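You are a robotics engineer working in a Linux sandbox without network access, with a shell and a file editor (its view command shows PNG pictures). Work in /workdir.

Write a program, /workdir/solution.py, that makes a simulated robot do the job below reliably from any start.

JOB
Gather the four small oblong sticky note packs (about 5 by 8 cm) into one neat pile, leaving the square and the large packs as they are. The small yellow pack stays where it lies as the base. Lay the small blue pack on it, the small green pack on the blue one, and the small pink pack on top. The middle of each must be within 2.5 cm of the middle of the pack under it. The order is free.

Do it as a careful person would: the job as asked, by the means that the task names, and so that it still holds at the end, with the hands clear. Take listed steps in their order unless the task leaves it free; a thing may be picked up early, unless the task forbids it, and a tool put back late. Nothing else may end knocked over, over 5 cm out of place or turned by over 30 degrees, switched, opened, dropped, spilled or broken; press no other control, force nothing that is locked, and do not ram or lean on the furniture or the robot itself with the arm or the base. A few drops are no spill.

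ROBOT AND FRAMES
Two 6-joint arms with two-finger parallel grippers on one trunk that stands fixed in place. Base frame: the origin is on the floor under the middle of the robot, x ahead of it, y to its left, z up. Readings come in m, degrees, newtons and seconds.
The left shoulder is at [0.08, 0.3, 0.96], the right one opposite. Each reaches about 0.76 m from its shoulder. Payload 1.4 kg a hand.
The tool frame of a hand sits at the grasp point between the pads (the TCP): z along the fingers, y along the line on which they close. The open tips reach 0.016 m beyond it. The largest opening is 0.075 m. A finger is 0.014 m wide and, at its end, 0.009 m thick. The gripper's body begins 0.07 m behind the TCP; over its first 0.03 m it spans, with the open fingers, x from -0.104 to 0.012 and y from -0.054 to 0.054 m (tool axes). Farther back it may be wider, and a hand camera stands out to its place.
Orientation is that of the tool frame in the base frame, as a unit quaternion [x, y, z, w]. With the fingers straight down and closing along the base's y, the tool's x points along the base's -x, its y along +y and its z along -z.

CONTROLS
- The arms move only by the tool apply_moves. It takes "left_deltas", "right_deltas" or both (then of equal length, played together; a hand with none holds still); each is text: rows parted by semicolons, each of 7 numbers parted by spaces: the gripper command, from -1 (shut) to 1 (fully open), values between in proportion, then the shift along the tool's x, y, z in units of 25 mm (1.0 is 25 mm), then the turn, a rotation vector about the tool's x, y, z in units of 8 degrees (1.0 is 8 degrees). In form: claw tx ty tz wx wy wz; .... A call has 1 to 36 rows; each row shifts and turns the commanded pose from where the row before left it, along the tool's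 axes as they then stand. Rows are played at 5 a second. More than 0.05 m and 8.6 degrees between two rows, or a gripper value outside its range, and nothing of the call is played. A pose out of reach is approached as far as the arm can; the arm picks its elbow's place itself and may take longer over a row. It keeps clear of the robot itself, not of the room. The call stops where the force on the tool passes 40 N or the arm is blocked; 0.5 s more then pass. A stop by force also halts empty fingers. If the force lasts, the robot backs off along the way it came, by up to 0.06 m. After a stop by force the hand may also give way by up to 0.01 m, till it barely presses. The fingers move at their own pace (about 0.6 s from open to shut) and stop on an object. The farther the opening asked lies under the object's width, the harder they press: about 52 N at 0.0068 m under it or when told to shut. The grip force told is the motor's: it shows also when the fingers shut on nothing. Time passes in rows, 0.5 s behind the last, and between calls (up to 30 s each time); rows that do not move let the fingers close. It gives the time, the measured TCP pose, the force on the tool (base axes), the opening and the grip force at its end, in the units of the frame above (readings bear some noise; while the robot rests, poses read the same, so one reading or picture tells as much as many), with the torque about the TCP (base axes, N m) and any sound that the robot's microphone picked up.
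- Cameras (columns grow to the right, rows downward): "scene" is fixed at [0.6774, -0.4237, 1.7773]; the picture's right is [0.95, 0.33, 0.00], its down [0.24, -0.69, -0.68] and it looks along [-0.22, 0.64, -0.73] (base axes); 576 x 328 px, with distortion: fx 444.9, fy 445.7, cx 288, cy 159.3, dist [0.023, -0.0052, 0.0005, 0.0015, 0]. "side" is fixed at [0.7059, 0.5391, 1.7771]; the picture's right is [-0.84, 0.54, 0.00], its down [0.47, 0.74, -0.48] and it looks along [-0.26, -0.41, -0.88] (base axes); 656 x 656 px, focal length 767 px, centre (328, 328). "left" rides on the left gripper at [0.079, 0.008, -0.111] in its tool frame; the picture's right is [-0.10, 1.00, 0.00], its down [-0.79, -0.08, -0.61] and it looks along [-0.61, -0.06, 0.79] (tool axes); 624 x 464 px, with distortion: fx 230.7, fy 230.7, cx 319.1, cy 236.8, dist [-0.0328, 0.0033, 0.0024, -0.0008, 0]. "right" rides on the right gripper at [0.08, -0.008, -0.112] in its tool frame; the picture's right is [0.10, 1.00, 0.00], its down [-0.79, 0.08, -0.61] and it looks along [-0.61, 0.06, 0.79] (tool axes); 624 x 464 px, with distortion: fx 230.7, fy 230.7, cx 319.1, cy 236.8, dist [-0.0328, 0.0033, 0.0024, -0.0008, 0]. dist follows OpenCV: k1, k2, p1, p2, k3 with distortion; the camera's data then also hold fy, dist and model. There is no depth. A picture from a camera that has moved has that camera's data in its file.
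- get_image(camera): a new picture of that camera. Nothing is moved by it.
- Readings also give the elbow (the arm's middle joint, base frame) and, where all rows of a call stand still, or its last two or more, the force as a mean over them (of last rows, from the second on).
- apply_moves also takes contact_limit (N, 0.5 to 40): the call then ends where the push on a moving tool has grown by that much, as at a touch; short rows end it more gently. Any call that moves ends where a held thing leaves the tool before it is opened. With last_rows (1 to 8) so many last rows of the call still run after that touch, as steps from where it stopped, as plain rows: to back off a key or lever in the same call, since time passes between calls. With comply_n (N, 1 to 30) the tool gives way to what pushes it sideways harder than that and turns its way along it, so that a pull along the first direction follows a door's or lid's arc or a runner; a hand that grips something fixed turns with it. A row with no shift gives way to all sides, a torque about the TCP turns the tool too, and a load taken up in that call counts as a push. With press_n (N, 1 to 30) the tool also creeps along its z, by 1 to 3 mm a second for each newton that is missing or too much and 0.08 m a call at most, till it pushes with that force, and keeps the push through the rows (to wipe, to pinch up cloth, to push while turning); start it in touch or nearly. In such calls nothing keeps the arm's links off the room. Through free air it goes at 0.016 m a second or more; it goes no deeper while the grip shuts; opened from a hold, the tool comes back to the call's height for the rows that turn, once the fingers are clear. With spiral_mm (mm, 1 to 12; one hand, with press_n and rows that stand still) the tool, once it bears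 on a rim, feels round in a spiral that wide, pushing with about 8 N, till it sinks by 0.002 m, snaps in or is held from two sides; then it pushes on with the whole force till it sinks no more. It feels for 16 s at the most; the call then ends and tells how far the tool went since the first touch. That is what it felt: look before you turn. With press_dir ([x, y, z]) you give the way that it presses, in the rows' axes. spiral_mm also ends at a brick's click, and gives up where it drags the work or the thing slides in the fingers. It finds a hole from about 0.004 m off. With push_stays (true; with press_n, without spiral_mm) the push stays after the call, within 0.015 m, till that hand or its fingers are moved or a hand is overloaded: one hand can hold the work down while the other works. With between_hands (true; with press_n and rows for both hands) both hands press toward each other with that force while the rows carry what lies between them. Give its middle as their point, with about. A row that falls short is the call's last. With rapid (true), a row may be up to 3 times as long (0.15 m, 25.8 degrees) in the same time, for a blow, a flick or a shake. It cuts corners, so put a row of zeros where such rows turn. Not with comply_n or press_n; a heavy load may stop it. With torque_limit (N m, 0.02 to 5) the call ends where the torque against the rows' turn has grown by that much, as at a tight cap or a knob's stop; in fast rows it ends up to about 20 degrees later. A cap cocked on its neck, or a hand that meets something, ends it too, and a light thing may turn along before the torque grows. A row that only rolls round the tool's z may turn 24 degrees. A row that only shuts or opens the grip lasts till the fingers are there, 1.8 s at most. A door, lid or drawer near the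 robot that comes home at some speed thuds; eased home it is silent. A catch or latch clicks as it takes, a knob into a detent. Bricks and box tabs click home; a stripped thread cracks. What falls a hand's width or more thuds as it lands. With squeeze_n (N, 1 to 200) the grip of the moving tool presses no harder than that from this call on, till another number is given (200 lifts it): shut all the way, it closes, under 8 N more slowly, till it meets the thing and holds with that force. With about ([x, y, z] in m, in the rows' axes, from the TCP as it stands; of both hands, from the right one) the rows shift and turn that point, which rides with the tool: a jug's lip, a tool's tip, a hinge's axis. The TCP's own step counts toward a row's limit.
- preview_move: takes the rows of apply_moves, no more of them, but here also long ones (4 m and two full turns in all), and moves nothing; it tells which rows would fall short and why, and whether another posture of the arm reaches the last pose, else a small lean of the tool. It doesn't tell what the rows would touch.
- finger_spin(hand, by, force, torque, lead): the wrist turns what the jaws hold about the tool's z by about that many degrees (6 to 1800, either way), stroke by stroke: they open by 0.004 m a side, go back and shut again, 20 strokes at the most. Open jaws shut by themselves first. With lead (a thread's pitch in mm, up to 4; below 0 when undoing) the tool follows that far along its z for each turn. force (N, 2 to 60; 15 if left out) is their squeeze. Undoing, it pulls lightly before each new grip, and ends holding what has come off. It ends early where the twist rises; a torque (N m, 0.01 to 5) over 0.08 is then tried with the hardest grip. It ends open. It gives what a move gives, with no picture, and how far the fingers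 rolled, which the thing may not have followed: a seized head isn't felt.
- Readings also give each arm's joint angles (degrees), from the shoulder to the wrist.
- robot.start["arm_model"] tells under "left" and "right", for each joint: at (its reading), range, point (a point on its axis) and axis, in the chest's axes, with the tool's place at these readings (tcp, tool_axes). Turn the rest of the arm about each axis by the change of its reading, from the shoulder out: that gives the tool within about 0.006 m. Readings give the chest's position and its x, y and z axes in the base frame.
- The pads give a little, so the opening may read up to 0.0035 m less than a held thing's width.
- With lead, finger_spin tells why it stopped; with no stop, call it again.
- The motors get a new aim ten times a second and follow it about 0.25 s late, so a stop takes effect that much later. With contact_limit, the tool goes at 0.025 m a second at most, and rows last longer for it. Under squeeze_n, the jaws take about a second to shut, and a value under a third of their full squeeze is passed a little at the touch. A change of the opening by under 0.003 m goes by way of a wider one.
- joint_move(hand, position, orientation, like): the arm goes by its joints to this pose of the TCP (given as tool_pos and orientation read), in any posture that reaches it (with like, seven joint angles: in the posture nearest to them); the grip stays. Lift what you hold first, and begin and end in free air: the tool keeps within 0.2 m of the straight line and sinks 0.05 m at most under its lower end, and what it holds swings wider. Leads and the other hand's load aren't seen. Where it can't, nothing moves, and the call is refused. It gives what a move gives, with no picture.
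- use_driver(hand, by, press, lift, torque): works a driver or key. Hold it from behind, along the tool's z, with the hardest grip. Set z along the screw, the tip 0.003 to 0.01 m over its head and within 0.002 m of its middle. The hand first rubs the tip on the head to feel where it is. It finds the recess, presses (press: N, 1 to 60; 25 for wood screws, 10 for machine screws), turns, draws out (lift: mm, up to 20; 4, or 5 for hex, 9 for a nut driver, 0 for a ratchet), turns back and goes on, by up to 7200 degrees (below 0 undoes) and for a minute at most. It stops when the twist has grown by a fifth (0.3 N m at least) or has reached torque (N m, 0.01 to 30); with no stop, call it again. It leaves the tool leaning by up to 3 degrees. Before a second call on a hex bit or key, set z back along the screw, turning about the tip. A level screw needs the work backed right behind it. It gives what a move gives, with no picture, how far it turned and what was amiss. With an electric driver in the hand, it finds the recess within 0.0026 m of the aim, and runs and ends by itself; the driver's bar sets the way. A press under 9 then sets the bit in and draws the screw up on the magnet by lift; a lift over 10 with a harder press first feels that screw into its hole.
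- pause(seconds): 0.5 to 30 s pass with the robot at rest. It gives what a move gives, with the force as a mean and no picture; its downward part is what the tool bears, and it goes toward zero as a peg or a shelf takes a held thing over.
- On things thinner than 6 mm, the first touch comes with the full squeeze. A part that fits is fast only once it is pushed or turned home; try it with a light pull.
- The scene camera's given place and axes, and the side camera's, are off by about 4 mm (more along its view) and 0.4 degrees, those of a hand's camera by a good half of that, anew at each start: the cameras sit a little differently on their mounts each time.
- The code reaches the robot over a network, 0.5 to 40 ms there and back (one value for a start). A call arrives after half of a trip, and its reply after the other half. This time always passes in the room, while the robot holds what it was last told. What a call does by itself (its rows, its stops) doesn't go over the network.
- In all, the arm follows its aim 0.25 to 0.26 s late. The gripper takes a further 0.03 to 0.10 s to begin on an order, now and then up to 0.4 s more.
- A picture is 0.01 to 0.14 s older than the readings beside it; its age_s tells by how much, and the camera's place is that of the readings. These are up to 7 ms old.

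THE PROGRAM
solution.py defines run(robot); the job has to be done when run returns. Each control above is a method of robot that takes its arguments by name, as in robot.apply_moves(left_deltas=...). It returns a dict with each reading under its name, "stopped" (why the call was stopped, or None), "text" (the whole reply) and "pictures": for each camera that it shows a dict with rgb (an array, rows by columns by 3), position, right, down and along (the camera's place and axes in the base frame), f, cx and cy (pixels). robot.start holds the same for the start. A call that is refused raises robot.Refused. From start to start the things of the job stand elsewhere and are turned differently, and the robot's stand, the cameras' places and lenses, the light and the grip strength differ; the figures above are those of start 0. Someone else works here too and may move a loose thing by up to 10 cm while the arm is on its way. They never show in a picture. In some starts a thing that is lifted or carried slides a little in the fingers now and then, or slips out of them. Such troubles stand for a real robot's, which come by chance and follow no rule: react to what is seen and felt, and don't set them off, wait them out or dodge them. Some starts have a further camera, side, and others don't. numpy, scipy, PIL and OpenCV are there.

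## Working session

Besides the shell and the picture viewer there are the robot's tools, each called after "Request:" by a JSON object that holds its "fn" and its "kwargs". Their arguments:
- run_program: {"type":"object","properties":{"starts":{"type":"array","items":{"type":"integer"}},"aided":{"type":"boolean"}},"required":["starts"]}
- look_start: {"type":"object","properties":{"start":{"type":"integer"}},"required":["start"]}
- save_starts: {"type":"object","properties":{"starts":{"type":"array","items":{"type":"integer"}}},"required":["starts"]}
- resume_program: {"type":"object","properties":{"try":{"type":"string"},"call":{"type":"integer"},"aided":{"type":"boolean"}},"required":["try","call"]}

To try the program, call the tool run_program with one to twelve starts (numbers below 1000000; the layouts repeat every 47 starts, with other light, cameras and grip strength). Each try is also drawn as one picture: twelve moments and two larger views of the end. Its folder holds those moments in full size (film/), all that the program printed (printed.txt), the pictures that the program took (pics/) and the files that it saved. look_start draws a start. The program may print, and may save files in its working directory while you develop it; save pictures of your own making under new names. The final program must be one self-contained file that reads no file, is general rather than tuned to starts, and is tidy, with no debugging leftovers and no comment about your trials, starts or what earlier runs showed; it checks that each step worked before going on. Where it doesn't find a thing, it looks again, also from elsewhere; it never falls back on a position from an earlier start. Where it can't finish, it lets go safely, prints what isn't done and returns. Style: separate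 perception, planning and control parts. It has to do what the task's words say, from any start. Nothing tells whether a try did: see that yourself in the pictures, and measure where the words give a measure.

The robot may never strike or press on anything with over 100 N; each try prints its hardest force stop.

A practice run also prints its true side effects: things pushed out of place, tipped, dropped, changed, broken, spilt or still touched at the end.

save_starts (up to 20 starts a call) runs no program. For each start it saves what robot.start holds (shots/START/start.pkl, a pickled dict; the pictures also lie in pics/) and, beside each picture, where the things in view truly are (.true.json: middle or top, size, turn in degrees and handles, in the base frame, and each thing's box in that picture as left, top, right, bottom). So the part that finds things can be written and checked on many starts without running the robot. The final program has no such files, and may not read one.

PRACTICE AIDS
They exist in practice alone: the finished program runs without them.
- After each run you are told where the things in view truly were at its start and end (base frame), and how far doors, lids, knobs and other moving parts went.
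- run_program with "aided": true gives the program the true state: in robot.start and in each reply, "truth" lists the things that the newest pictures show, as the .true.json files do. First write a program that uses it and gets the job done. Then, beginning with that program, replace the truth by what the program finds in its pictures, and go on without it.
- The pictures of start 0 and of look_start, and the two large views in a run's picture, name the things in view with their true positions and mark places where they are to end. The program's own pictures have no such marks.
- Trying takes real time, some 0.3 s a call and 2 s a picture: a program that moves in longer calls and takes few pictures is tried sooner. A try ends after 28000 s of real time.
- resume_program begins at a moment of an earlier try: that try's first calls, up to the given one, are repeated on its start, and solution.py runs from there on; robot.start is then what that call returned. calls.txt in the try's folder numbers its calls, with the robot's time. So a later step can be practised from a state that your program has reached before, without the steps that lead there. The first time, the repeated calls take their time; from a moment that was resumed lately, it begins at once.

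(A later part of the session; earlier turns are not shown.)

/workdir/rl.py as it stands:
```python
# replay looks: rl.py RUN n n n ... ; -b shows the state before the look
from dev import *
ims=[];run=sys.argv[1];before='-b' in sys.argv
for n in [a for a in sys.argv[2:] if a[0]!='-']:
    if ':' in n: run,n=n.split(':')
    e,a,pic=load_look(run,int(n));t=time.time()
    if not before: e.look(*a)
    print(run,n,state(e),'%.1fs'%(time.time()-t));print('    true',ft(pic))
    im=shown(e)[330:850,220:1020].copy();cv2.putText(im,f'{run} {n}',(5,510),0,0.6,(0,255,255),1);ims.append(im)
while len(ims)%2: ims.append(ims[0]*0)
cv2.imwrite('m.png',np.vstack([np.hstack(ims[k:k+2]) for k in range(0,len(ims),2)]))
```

View /workdir/m.png

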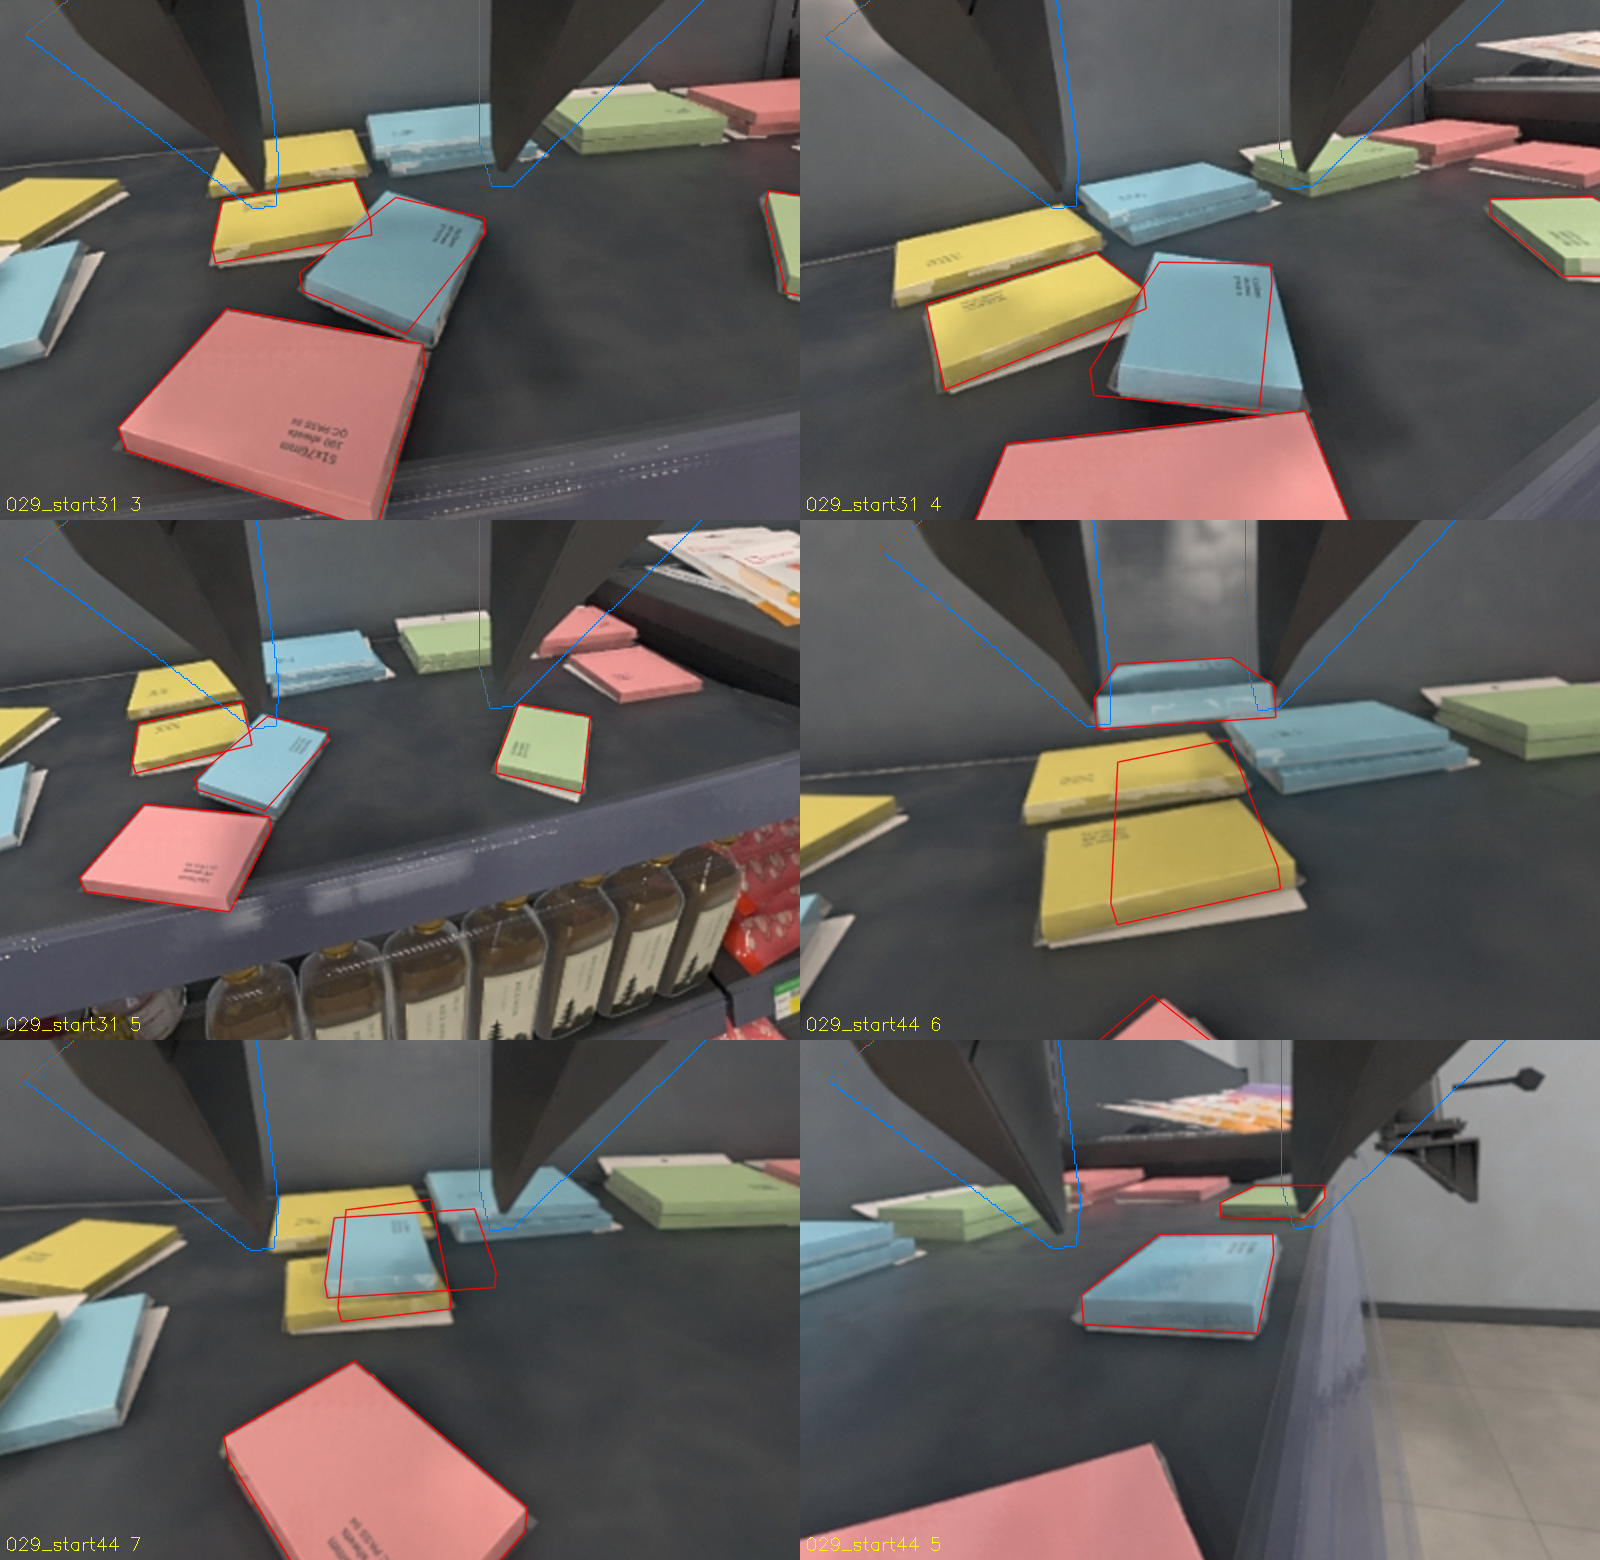

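```bash
cd /workdir && grep 'look [1-4] \|chart' runs/029_start44/dbg.txt | cut -c1-230; grep -B1 -A3 'LOST' runs/029_start30/dbg.txt | cut -c1-230;  grep -B6 -A3 'SHORT' runs/029_start32/dbg.txt | cut -c1-230; python rl.py 029_start44 1 2 3 4
```

```text
    chart 0.9241 mount [ 1.5 -3.  -1.5] ('0.9237', 'y[686 332 -0 y-82 l0] b[634 183 -0 y83 l0] g[578 43 -0 y83 l0] p[577 331 -0 y38 l0]') 30.7s
    look 1 at (675 183 50.5 h-10 t50) off [ -8.2  -0.4 -10.3] [ 1.7  2.5 -1. ] y[699 319 10 y-1 l14] b[634 184 -0 y83 l0] g[578 42 -0 y83 l0] p[577 331 -0 y38 l0]?   9.8s
    look 2 at (679 188 41.7 h-10 t49) off [-8.4 -0.6 -9.8] [ 1.7  2.6 -0.8] y[699 319 10 y-1 l14] b[634 183 -0 y82 l0] g[578 42 -0 y83 l0]? p[577 331 -0 y38 l0]?   4.6s
    look 3 blue at (625 211 49.7 h-11 t49) off [ -8.3   0.1 -10.2] [ 1.7  3.2 -0.8] y[698 319 10 y-2 l14] g[578 40 -0 y83 l0] p[577 332 -0 y38 l0] b[586 194 0 y-87 l0]   5.7s
    look 4 at (586 206 67.3 h-68 t49) off [-7.6 -4.2 -5.5] [ 1.   3.1 -0.9] y[698 319 10 y-2 l14]? g[578 41 -0 y83 l0] p[577 332 -0 y38 l0]? b[587 194 0 y-86 l0]   5.1s
        ~ 1.1s [-0.1  0.1 -0.3]
    look 8 green at (609 346 81.1 h5 t35) off [-2.7 -4.2 -9.4] [ 1.2  2.9 -1.1] y[683 356 0 y83 l0] p[595 383 -0 y-89 l0] b[686 356 10 y14 l0]? LOST ['green']  4.3s
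       true b[688 357 10 y13 l0] y[689 357 0 y83 l0] g[687 356 20 y13 l0] p[594 385 0 y-90 l0]
== seek
        . 13 (519 352 122.4 h7 t29) aim-read [-2.8  2.7 -2.4] F [-2.8 -0.5 -2.8]
        . 1 (522 414 2.0 h89 t48) aim-read [ 1.  -2.1  0.5] F [ 1.5 -0.5  0.3]
     lower (522 413 1.5 h89 t48) at (522 414 2.0 h89 t48) gap 74.9 sl 11 t155
        . 1 (522 414 1.2 h89 t48) aim-read [ 0.8 -2.1  1.3] F [ 4.4 -0.9 -0.3]
     set_opening 0.0000 at (522 414 1.2 h89 t48) gap 52.3 sl 11 t157
== place .
        . 20 (521 415 43.3 h88 t48) aim-read [ 0.  0. -5.] F [ 0.9 -1.1  0.1]
    SHORT row 13 (row 13: joint 4 at its end (1 is at the shoulder); short by 0.003 m and 0.0 degrees) [-0.5, 46.6, 0.0, 44.5, 87.6, 138.0, 85.6]
        . 18 (519 416 44.1 h88 t48) aim-read [ 0.  0. -5.] F [ 9.7 -1.7  1.5]
    SHORT row 4 (row 4: joint 4 at its end (1 is at the shoulder); short by 0.003 m and 1.0 degrees) [-0.6, 46.5, 0.0, 44.5, 88.0, 138.0, 84.9]
        . 28 (519 416 47.2 h88 t48) aim-read [ 0.  0. -5.] F [ 4.9 -1.1  0.2]
    SHORT row 4 (row 4: joint 4 at its end (1 is at the shoulder); short by 0.004 m and 0.0 degrees) [-0.6, 46.2, 0.0, 44.3, 88.2, 138.0, 84.9]
        . 53 (649 387 72.8 h-25 t49) aim-read [  1.4   1.3 -18.5] F [-5.  -1.8 -3. ]
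        ~ 1.1s [0. 0. 0.]
    look 11 at (645 383 72.8 h-25 t48) off [-1.3  4.9  3.3] [ 0.1 -0.9  1.2] y[649 389 0 y-82 l0] b[650 389 10 y-35 l0] g[651 389 20 y-32 l0]  held p[646 383 72 y-25 l1] 4.8s
029_start44 1 tip [675. 183.  51.] y[699 319 10 y-1 l14] b[634 184 -0 y83 l0] g[578 42 -0 y83 l0] p[577 331 -0 y38 l0]? 3.6s
    true b[642 183 0 y83 l0] y[692 332 0 y-82 l0] g[587 36 0 y83 l0] p[589 330 0 y38 l0]
029_start44 2 tip [679. 188.  42.] y[699 319 10 y-1 l14] b[634 183 -0 y82 l0] g[578 42 -0 y83 l0]? p[577 331 -0 y38 l0]? 1.2s
    true b[642 183 0 y83 l0] y[692 332 0 y-82 l0] g[587 36 0 y83 l0] p[589 330 0 y38 l0]
029_start44 3 tip [625. 211.  50.] y[698 319 10 y-2 l14] g[578 40 -0 y83 l0] p[577 332 -0 y38 l0] b[586 194 0 y-87 l0] 3.1s
    true b[595 195 0 y-87 l0] y[692 332 0 y-82 l0] g[587 36 0 y83 l0] p[589 330 0 y38 l0]
029_start44 4 tip [586. 206.  67.] y[698 319 10 y-2 l14]? g[578 41 -0 y83 l0] p[577 332 -0 y38 l0]? b[587 194 0 y-86 l0] 1.9s
    true b[595 195 0 y-87 l0] y[692 332 0 y-82 l0] g[587 36 0 y83 l0] p[589 330 0 y38 l0]
```

View /workdir/m.png

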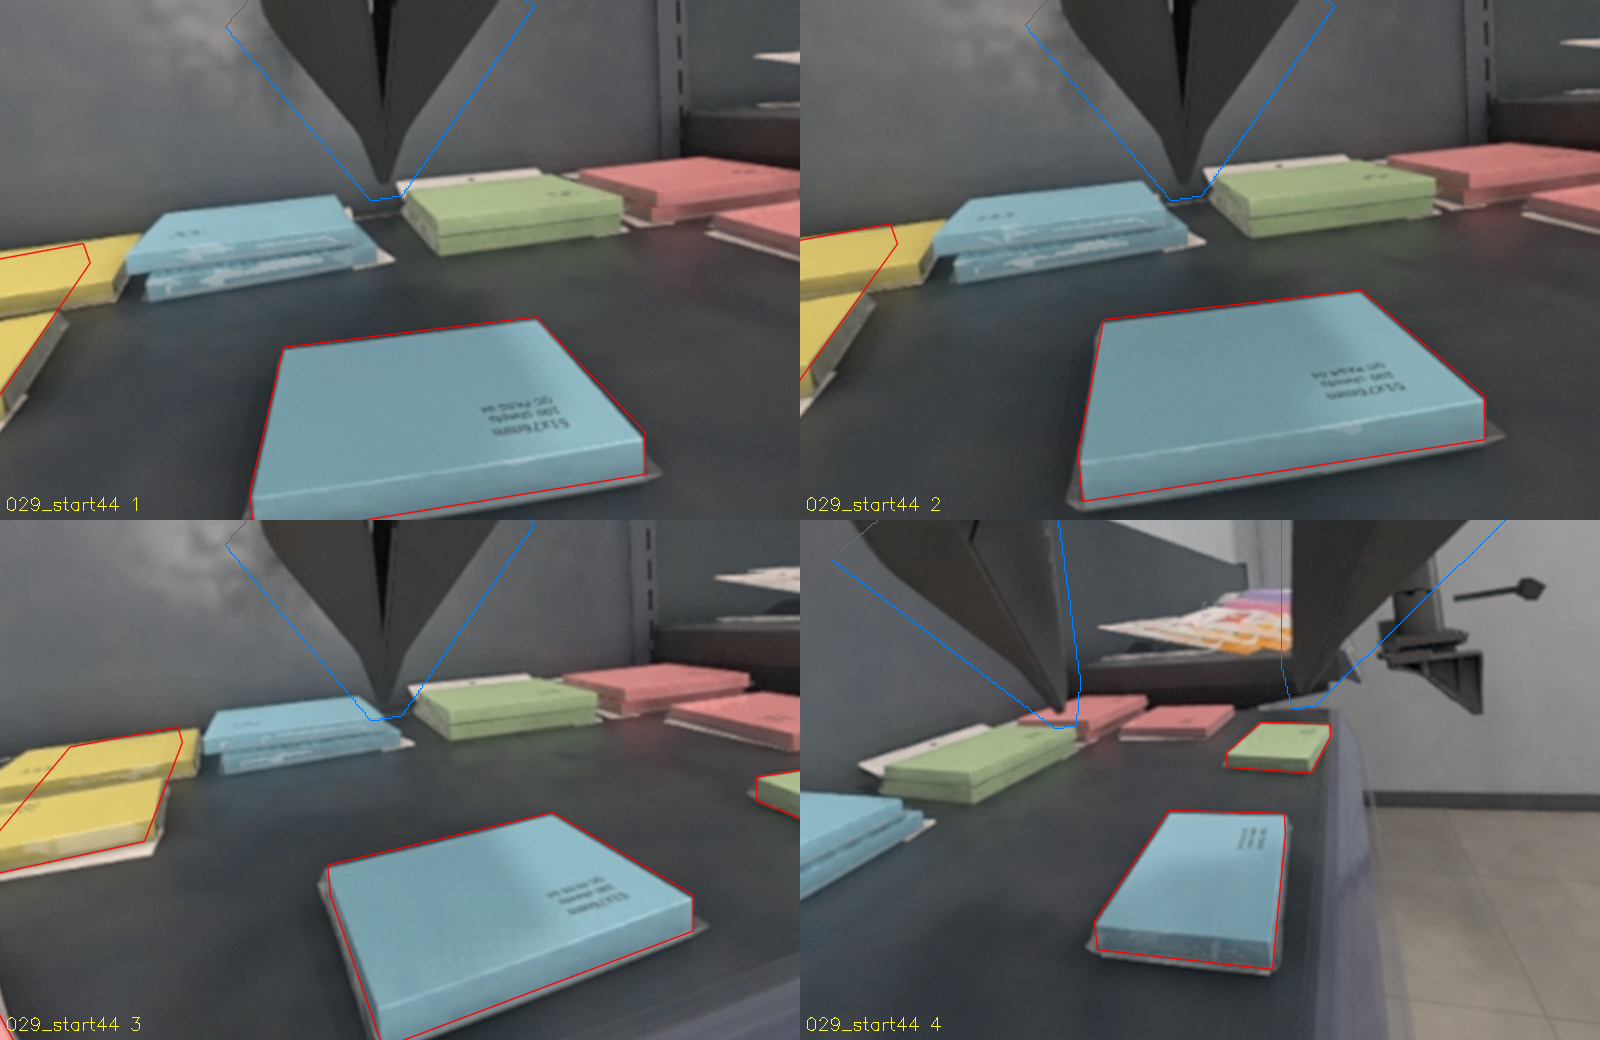

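```bash
cd /workdir; wc -l src/*.py; cat src/a_head.py src/b_vision.py
```

```text
   58 src/a_head.py
  422 src/b_vision.py
  104 src/c_scene.py
  327 src/d_eyes.py
  119 src/e_kin.py
  180 src/f_plan.py
  165 src/g_arm.py
  268 src/h_job.py
 1643 total
import copy

import cv2
import numpy as np
from numpy.lib.stride_tricks import sliding_window_view
from scipy.spatial.transform import Rotation

BASE = "yellow"
LAYERS = ("blue", "green", "pink")           # from the bottom up
COLOURS = (BASE,) + LAYERS
PAPER = np.array([0.076, 0.051, 0.009])      # the coloured block of a small pack
WRAPPED = np.array([0.079, 0.054, 0.010])    # the same with its film
THICK = WRAPPED[2]
UP = np.array([0.0, 0.0, 1.0])


def rotation(vector):
    return Rotation.from_rotvec(vector).as_matrix()


def direction(angle):
    return np.stack([np.cos(angle), np.sin(angle), np.zeros_like(angle)], -1)


def times(length, vector):
    return np.asarray(length)[..., None] * vector


def combinations(*choices):
    """Every combination of the choices, as one flat array per choice."""
    return [grid.ravel() for grid in np.meshgrid(*choices, indexing="ij")]


def fold(angle):
    """An angle between two undirected lines, within a quarter turn of zero."""
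    return (angle + np.pi / 2) % np.pi - np.pi / 2


class Pose:
    """Place and axes of a frame, or of many."""

    def __init__(self, place, axes):
        self.place, self.axes = np.array(place, float), np.array(axes, float)

    def apply(self, points):
        return self.place + np.einsum("...ij,...j->...i", self.axes, points)

    def then(self, inner):
        """The outer pose of a frame that is given within this one."""
        return Pose(self.apply(inner.place), self.axes @ inner.axes)

    def inverse(self):
        return Pose(-self.place @ self.axes, self.axes.T)


class Unfinished(Exception):
    """The job can't be taken any further."""


# ---------------------------------------------------------------------------
# Perception: pictures, box models and their fit
# ---------------------------------------------------------------------------

HUES = {"pink": (-35, 22), "yellow": (36, 68), "green": (72, 150), "blue": (172, 216)}
CORNERS = np.array([[x, y, z] for x in (-.5, .5) for y in (-.5, .5) for z in (0., 1.)])


class Box:
    """A pack: the middle of its underside, its axes and its size."""

    def __init__(self, colour, foot, axes, size):
        self.colour = colour
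        self.foot = np.array(foot, float)
        self.axes = np.array(axes, float)
        self.size = np.array(size, float)

    @property
    def yaw(self):
        return np.arctan2(self.axes[1, 0], self.axes[0, 0])

    @property
    def lean(self):
        return np.arccos(min(1.0, abs(self.axes[2, 2])))

    @property
    def top(self):
        return self.points(CORNERS)[:, 2].max()

    @property
    def pose(self):
        return Pose(self.foot, self.axes)

    def at(self, pose):
        return Box(self.colour, pose.place, pose.axes, self.size)

    def flat_at(self, height):
        return self.at(Pose([*self.foot[:2], height], rotation(UP * self.yaw)))

    def points(self, unit):
        return self.foot + (unit * self.size) @ self.axes.T

    def gap_to(self, points):
        """Level distance of points from the box's outline (negative inside)."""
        local = (np.asarray(points)[..., :2] - self.foot[:2]) @ rotation(UP * self.yaw)[:2, :2]
        over = np.abs(local) - self.size[:2] / 2
        return np.linalg.norm(np.maximum(over, 0), axis=-1) + np.minimum(over.max(-1), 0)

    def entry(self, origin, rays, grow=0.0):
        """Share of each ray's length at which it enters the box (inf for a miss)."""
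        start = (origin - self.foot) @ self.axes - UP * self.size[2] / 2
        slope = rays @ self.axes
        slope = np.where(np.abs(slope) < 1e-9, 1e-9, slope)
        half = self.size / 2 + grow
        one, two = (-half - start) / slope, (half - start) / slope
        near, far = np.minimum(one, two).max(1), np.maximum(one, two).min(1)
        return np.where((near < far) & (near > 0), near, np.inf)


class View:
    """A picture with its camera, and how strongly each pixel shows each pack colour."""

    def __init__(self, picture):
        self.place = np.array(picture["position"], float)
        self.axes = Rotation.from_matrix(np.column_stack(
            [picture["right"], picture["down"], picture["along"]])).as_matrix()
        self.focal = np.array([picture["f"], picture.get("fy", picture["f"])])
        self.centre = np.array([picture["cx"], picture["cy"]]) - 0.5
        self.dist = np.array(picture.get("dist", np.zeros(5)), float)
        self.rgb = self._balanced(np.asarray(picture["rgb"]))
        self.free = np.ones(self.rgb.shape[:2], np.uint8)   # 0 where the hand is in the way
        self.tint, self.strength, self.chroma = self._tints(self.rgb)
        self.backdrop = dict.fromkeys(COLOURS, 0 * self.free)   # 1 where a large pack should show

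    @staticmethod
    def _balanced(rgb):
        image = rgb.astype(np.float32) / 255
        pixels = image[::3, ::3].reshape(-1, 3)
        high = pixels.max(1)
        grey = pixels[(high > 0.12) & (high < 0.95) & (pixels.min(1) > 0.65 * high)]
        if len(grey) > 100:
            image /= np.median(grey / grey.mean(1, keepdims=True), axis=0)
        return image

    @staticmethod
    def _tints(image):
        """Per colour, a measure that discounts shade and one that does not; and the chroma."""
        image = cv2.GaussianBlur(image, (0, 0), 0.6)
        red, green, blue = cv2.split(image)
        hue, saturation, value = cv2.split(cv2.cvtColor(image, cv2.COLOR_RGB2HSV))
        chroma = np.array([red - (green + blue) / 2, 0.87 * (green - blue)]) / (value + 0.4)
        tint, strength = {}, {}
        for colour, (low, high) in HUES.items():
            off = np.abs((hue - (low + high) / 2 + 180) % 360 - 180)
            window = np.clip(((high - low) / 2 - off) / 8 + 0.5, 0, 1)
            strength[colour] = saturation * value * window * (1.5 if colour == "green" else 1)
            tint[colour] = strength[colour] / (value + 0.4)
        return tint, strength, chroma

    def project(self, points):
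        return self.pixels((points - self.place) @ self.axes)

    def pixels(self, local):
        flat = np.clip(local[..., :2] / np.maximum(local[..., 2:], 1e-4), -2.5, 2.5)
        x, y = flat[..., 0], flat[..., 1]
        k1, k2, p1, p2, k3 = self.dist
        r2 = x * x + y * y
        gain = 1 + r2 * (k1 + r2 * (k2 + r2 * k3))
        bent = np.stack([x * gain + 2 * p1 * x * y + p2 * (r2 + 2 * x * x),
                         y * gain + 2 * p2 * x * y + p1 * (r2 + 2 * y * y)], -1)
        return bent * self.focal + self.centre

    def rays(self, pixels):
        """The pixels' lines of sight, in the camera's axes."""
        flat = cv2.undistortPoints(((pixels - self.centre) / self.focal).reshape(-1, 1, 2),
                                   np.eye(3), self.dist).reshape(-1, 2)
        return np.column_stack([flat, np.ones(len(flat))])

    def on_plane(self, pixels, height):
        return landing(self.place, self.rays(pixels) @ self.axes.T, height)

    def grid(self, step):
        """Evenly spread pixel positions, in rows and columns."""
        rows, columns = (np.arange((step - 1) / 2, size, step) for size in self.free.shape)
        return np.stack(np.meshgrid(columns, rows), -1)

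    def shows(self, pixels):
        return sample(self.free, pixels, cv2.INTER_NEAREST) > 0

    def evidence(self, colour, covers=()):
        """Two images: how far a pixel speaks for lying within a pack, and for lying beside it."""
        shown = (np.clip(self.tint[colour] / 0.1 - 0.3, 0, 1) - 0.4) * self.free
        for cover in covers:
            self.paint(shown, cover.points(CORNERS), 0)
        explained = np.maximum(shown, 0) * self.backdrop[colour]
        return [cv2.GaussianBlur(image, (0, 0), 1.2)
                for image in (shown - 0.25 * explained, explained - shown)]

    def paint(self, image, points, value):
        """Fill the picture of the points' hull, unless it reaches behind the camera."""
        if ((points - self.place) @ self.axes[:, 2]).min() > 0.01:
            cv2.fillConvexPoly(image, cv2.convexHull(self.project(points).astype(np.int32)), value)


def landing(origin, rays, height):
    """Where rays meet a level plane; far away for those that don't."""
    return origin + rays * (height - origin[..., 2:]) / np.minimum(rays[..., 2:], -0.001)


def sample(image, pixels, mode=cv2.INTER_LINEAR):
    """The image's values at pixel positions, zero outside it."""
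    flat = pixels.reshape(-1, 2).astype(np.float32)
    padded = np.concatenate([flat, np.zeros((256 - len(flat) % 256, 2), np.float32)])
    values = cv2.remap(image, padded.reshape(-1, 256, 2), None, mode).ravel()
    return values[:len(flat)].reshape(pixels.shape[:-1])


class Outline:
    """Points along a box's silhouette in a view, and the colour edges found near them."""

    def __init__(self, view, box, others, reach):
        self.view, self.box = view, box
        self.unit, self.normal = self._silhouette()
        self.length = len(self.unit)
        points = box.points(self.unit)
        pixels = view.project(points)
        beyond = pixels + 3 * self.normal
        seen = (view.shows(beyond) & view.shows(pixels - 3 * self.normal)
                & (sample(view.backdrop[box.colour], beyond, cv2.INTER_NEAREST) == 0))
        rays = points - view.place
        for other in others:
            if other is not box and np.linalg.norm(other.foot - box.foot) < 0.25:
                entry = other.entry(view.place, rays, 0.001)
                seen &= entry > 0.995 if other.colour != box.colour else np.isinf(entry)
        self.unit, self.normal, pixels = self.unit[seen], self.normal[seen], pixels[seen]
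        self.visible = len(self.unit)
        offset, found = self._edges(pixels, reach)
        self.unit, self.normal = self.unit[found], self.normal[found]
        self.edge = pixels[found] + offset[found, None] * self.normal

    def _silhouette(self):
        corners = self.box.points(CORNERS)
        units, normals = [np.zeros((0, 3))], [np.zeros((0, 2))]
        if ((corners - self.view.place) @ self.view.axes[:, 2]).min() > 0.01:
            local = (corners - self.view.place) @ self.view.axes
            hull = cv2.convexHull((local[:, :2] / local[:, 2:] * 100).astype(np.float32),
                                  returnPoints=False).ravel()
            pixels = self.view.pixels(local)
            for a, b in zip(hull, np.roll(hull, -1)):
                length = np.linalg.norm(pixels[b] - pixels[a])
                count = int(np.clip((length - 2) / 3, 0, 14))
                if count:
                    share = (np.arange(count) + 1.0) / (count + 1)
                    along = (pixels[b] - pixels[a]) / length
                    units.append(CORNERS[a] + share[:, None] * (CORNERS[b] - CORNERS[a]))
                    normals.append(np.tile([along[1], -along[0]], (count, 1)))
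        return np.concatenate(units), np.concatenate(normals)

    def _edges(self, pixels, reach):
        """Along each outward normal: the clearest change of chroma at which the colour ends."""
        steps = np.arange(-reach - 4.5, reach + 4.6, 0.5)
        line = pixels[:, None] + steps[:, None] * self.normal[:, None]
        tint = sliding_window_view(sample(self.view.tint[self.box.colour], line), 17, axis=1)
        chroma = sliding_window_view(sample(self.view.chroma[0], line)
                                     + 1j * sample(self.view.chroma[1], line), 17, axis=1)
        change = np.abs(chroma[..., 5:8].mean(2) - chroma[..., 9:12].mean(2))
        inside = tint[..., :7].max(2)
        ending = (inside > 0.06) * (1 - tint[..., 11:14].mean(2) / (inside + 1e-6))
        steps = steps[8:-8]
        peak = (change[:, 1:-1] >= change[:, :-2]) & (change[:, 1:-1] > change[:, 2:])
        merit = peak * (change * ending * (ending > 0.3) * (change > 0.03)
                        * (1 - 0.5 * np.abs(steps) / reach))[:, 1:-1]
        best, rows = merit.argmax(1) + 1, np.arange(len(pixels))
        before, at, after = (change[rows, best + shift] for shift in (-1, 0, 1))
        offset = steps[best] + 0.25 * (after - before) / np.maximum(2 * at - before - after, 1e-6)
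        return offset - EDGE_BIAS, merit.max(1) > 0

    def misfit(self):
        return ((self.view.project(self.box.points(self.unit)) - self.edge) * self.normal).sum(1)

    def support(self):
        """How many silhouette points lie on an edge."""
        distance = np.linalg.norm(self.box.points(self.unit) - self.view.place, axis=1)
        return (np.abs(self.misfit()) < np.maximum(1.5, 0.0012 * self.view.focal[0] / distance)).sum()


EDGE_BIAS = 0.3     # pixels by which a bright pack spreads over a dark ground


def freedom(shift=0.0, rise=0.0, lean=0.0, yaw=0.0, size=0.0, thickness=0.0):
    """How far a box is expected to be off, in the order of its nine unknowns."""
    return np.array([shift, shift, rise, lean, lean, yaw, size, size, thickness])


def fit(views, boxes, loose_views=(), loose_boxes=(), reaches=(6, 4, 3, 2), others=(),
        rise=0.0):
    """Move cameras and boxes until the silhouettes lie on the colour edges.

    loose_views and loose_boxes pair those that may move with their expected errors;
    with `rise`, all boxes may also go up or down together. Returns that common rise.
    """
    slot, spreads = {}, [np.array([rise])]
    for thing, spread in list(loose_views) + list(loose_boxes):
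        slot[id(thing)] = sum(len(s) for s in spreads)
        spreads.append(np.asarray(spread, float))
    spread = np.concatenate(spreads)
    total = np.zeros(len(spread))
    for reach in reaches:
        outlines = [Outline(view, box, list(boxes) + list(others), reach)
                    for view in views for box in boxes]
        outlines = [outline for outline in outlines if len(outline.unit)]
        for _ in range(3 if outlines else 0):
            matrix, vector = np.eye(len(spread)), -total
            for outline in outlines:
                index, slopes = _slopes(outline, slot)
                slopes = slopes * spread[index]
                misfit = outline.misfit()
                weight = 1 / (1 + (misfit / (0.3 * reach + 0.2)) ** 2) ** 2
                matrix[np.ix_(index, index)] += slopes.T @ (slopes * weight[:, None])
                vector[index] -= slopes.T @ (misfit * weight)
            step = np.linalg.solve(matrix, vector)
            total += step
            step *= spread
            for view, _ in loose_views:
                part = step[slot[id(view)]:]
                view.place = view.place + part[:3]
                view.axes = rotation(part[3:6]) @ view.axes
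            for box, _ in loose_boxes:
                part = step[slot[id(box)]:]
                box.foot = box.foot + part[:3]
                box.axes = rotation(part[3:6]) @ box.axes
                box.size = np.maximum(box.size + part[6:9], 0.004)
            for box in boxes:
                box.foot = box.foot + UP * step[0]
    return total[0] * rise


def _slopes(outline, slot):
    """Which unknowns an outline's misfits depend on, and how."""
    view, box = outline.view, outline.box
    points = box.points(outline.unit)
    moved = view.project(points[:, None] + 1e-5 * np.eye(3)) - view.project(points)[:, None]
    pull = (moved * outline.normal[:, None]).sum(2) / 1e-5
    index, columns = [0], [pull[:, 2:]]
    if id(view) in slot:
        index += range(slot[id(view)], slot[id(view)] + 6)
        columns += [-pull, -np.cross(points - view.place, pull)]
    if id(box) in slot:
        index += range(slot[id(box)], slot[id(box)] + 9)
        columns += [pull, np.cross(points - box.foot, pull), pull @ box.axes * outline.unit]
    return index, np.hstack(columns)


def patches(view, colour, height):
    """Boxes standing at `height`, as first guesses for the patches of one colour."""
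    strength = view.strength[colour] * view.free
    guesses = []
    for level in (0.07, 0.11, 0.16, 0.22, 0.29, 0.37):
        mask = cv2.morphologyEx((strength > level).astype(np.uint8), cv2.MORPH_OPEN,
                                np.ones((3, 3), np.uint8))
        for contour in cv2.findContours(mask, cv2.RETR_EXTERNAL, cv2.CHAIN_APPROX_NONE)[0]:
            area = cv2.contourArea(contour)
            if area < 40:
                continue
            points = view.on_plane(contour[:, 0].astype(float), height + PAPER[2] * 0.6)
            flat = (points[:, :2] * 1000).astype(np.float32)
            middle, sides, angle = cv2.minAreaRect(flat)
            if (min(sides) < 28 or max(sides) > 165 or np.hypot(*middle) > 1100
                    or cv2.contourArea(flat) < 0.6 * sides[0] * sides[1]):
                continue
            yaw = np.radians(angle + (90 if sides[1] > sides[0] else 0))
            box = Box(colour, [middle[0] / 1000, middle[1] / 1000, height], rotation(UP * yaw),
                      [max(sides) / 1000, min(sides) / 1000, PAPER[2]])
            if not any(alike(box, guess, 0.007) for guess in guesses):
                guesses.append(box)
    return guesses


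def alike(first, second, tolerance):
    """Whether two boxes have much the same outline."""
    corners = first.points(CORNERS)[:, None, :2] - second.points(CORNERS)[:, :2]
    return np.linalg.norm(corners, axis=2).min(1).max() < tolerance


def clearness(view, box):
    """Share of a box's whole silhouette on which its colour ends at no other pack's."""
    outline = Outline(view, box, (), 2)
    if outline.length < 8:
        return 0.0
    beyond = outline.edge + 3 * outline.normal
    bare = np.max([sample(tint, beyond) for tint in view.tint.values()], axis=0) < 0.1
    return ((np.abs(outline.misfit()) < 1.5) * (0.4 + 0.6 * bare)).sum() / outline.length


def filled(view, box):
    """Share of the visible top of a box that has its colour."""
    grid = np.linspace(-0.35, 0.35, 5)
    pixels = view.project(box.points(np.array([[x, y, 1.0] for x in grid for y in grid])))
    seen = view.shows(pixels)
    return (sample(view.tint[box.colour], pixels[seen]) > 0.05).mean() if seen.any() else 0.0


def agreement(view, box, others=()):
    """Share of a box's visible silhouette that lies on edges, and the share that is visible."""
    outline = Outline(view, box, others, 4)
    return outline.support() / max(outline.visible, 1), outline.visible / max(outline.length, 1)


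class Probes:
    """Points within a box and on rings around it, in units of its size."""

    def __init__(self, along, across, layers, rings):
        self.inner = np.column_stack(combinations(along, across, layers))
        ring = [point for end, side in rings
                for point in [(0.8 * x, y) for x in along[::2] for y in (-side, side)]
                + [(x, 0.8 * y) for x in (-end, end) for y in across[::2]]]
        self.points = np.concatenate([self.inner] + [np.insert(ring, 2, z, 1) for z in (0, 1)])

    def coverage(self, evidence, pixels, exposed=True):
        """For many pictures of the points: how well a colour fills the box and ends with it."""
        within, beside = map(sample, evidence, np.split(pixels, [len(self.inner)], axis=1))
        return (within * exposed).sum(1) + beside.reshape(len(pixels), 2, -1).max(1).sum(1)

    def exposed(self, view, box, others):
        """Which of the inner points a view shows."""
        points = box.points(self.inner)
        seen = view.shows(view.project(points))
        for other in others:
            if other is not box:
                seen &= other.entry(view.place, points - view.place, 0.001) > 1
        return seen


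FINE = Probes([-.47, -.32, -.16, 0, .16, .32, .47], [-.455, -.25, 0, .25, .455], [.15, .85],
              [(.533, .55), (.62, .68)])
COARSE = Probes([-.38, 0, .38], [-.33, 0, .33], [.7], [(.64, .7)])


def evolve(score, spread, tries, seeds=()):
    """The best of some unknowns around zero, by a random search that narrows."""
    random = np.random.default_rng(0)
    draws = random.normal(size=(tries, len(spread))) * spread
    draws[:len(seeds) + 1] = [0 * spread, *seeds]
    for narrowing in (0.4, 0.28, 0.18, 0.11, 0.06, 0.03):
        draws = np.repeat(draws[np.argsort(-score(draws))[:tries // 40]], 40, axis=0)
        fresh = np.arange(len(draws)) % 40 > 0
        draws[fresh] += random.normal(size=draws[fresh].shape) * spread * narrowing
    return draws[score(draws).argmax()]


def align(view, boxes, spread, probes, tries, others=(), penalty=None):
    """Coarse search for the camera pose under which the boxes cover their colours."""
    evidence = {colour: view.evidence(colour) for colour in {box.colour for box in boxes}}
    shown = [probes.exposed(view, box, others) for box in boxes]

    def score(draws):
        axes = rotation(draws[:, 3:]) @ view.axes
        total = -0.004 * len(probes.points) * ((draws / spread) ** 2).sum(1)
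        if penalty:
            total -= penalty(view.place + draws[:, :3], axes)
        for box, seen in zip(boxes, shown):
            local = (box.points(probes.points) - view.place - draws[:, None, :3]) @ axes
            total += probes.coverage(evidence[box.colour], view.pixels(local), seen)
        return total

    best = evolve(score, spread, tries)
    view.place, view.axes = view.place + best[:3], rotation(best[3:]) @ view.axes


def search(view, box, poses, spread, covers=(), seeds=(), tries=1200):
    """The box where it best covers its colour; `poses` turns rows of unknowns into poses."""
    evidence = view.evidence(box.colour, covers)

    def score(draws):
        pose = poses(draws)
        points = pose.place[:, None] + FINE.points * box.size @ pose.axes.transpose(0, 2, 1)
        return (FINE.coverage(evidence, view.project(points))
                - 0.8 * np.linalg.norm(draws / spread, axis=1))

    pose = poses(evolve(score, spread, tries, seeds)[None])
    return box.at(Pose(pose.place[0], pose.axes[0]))
```

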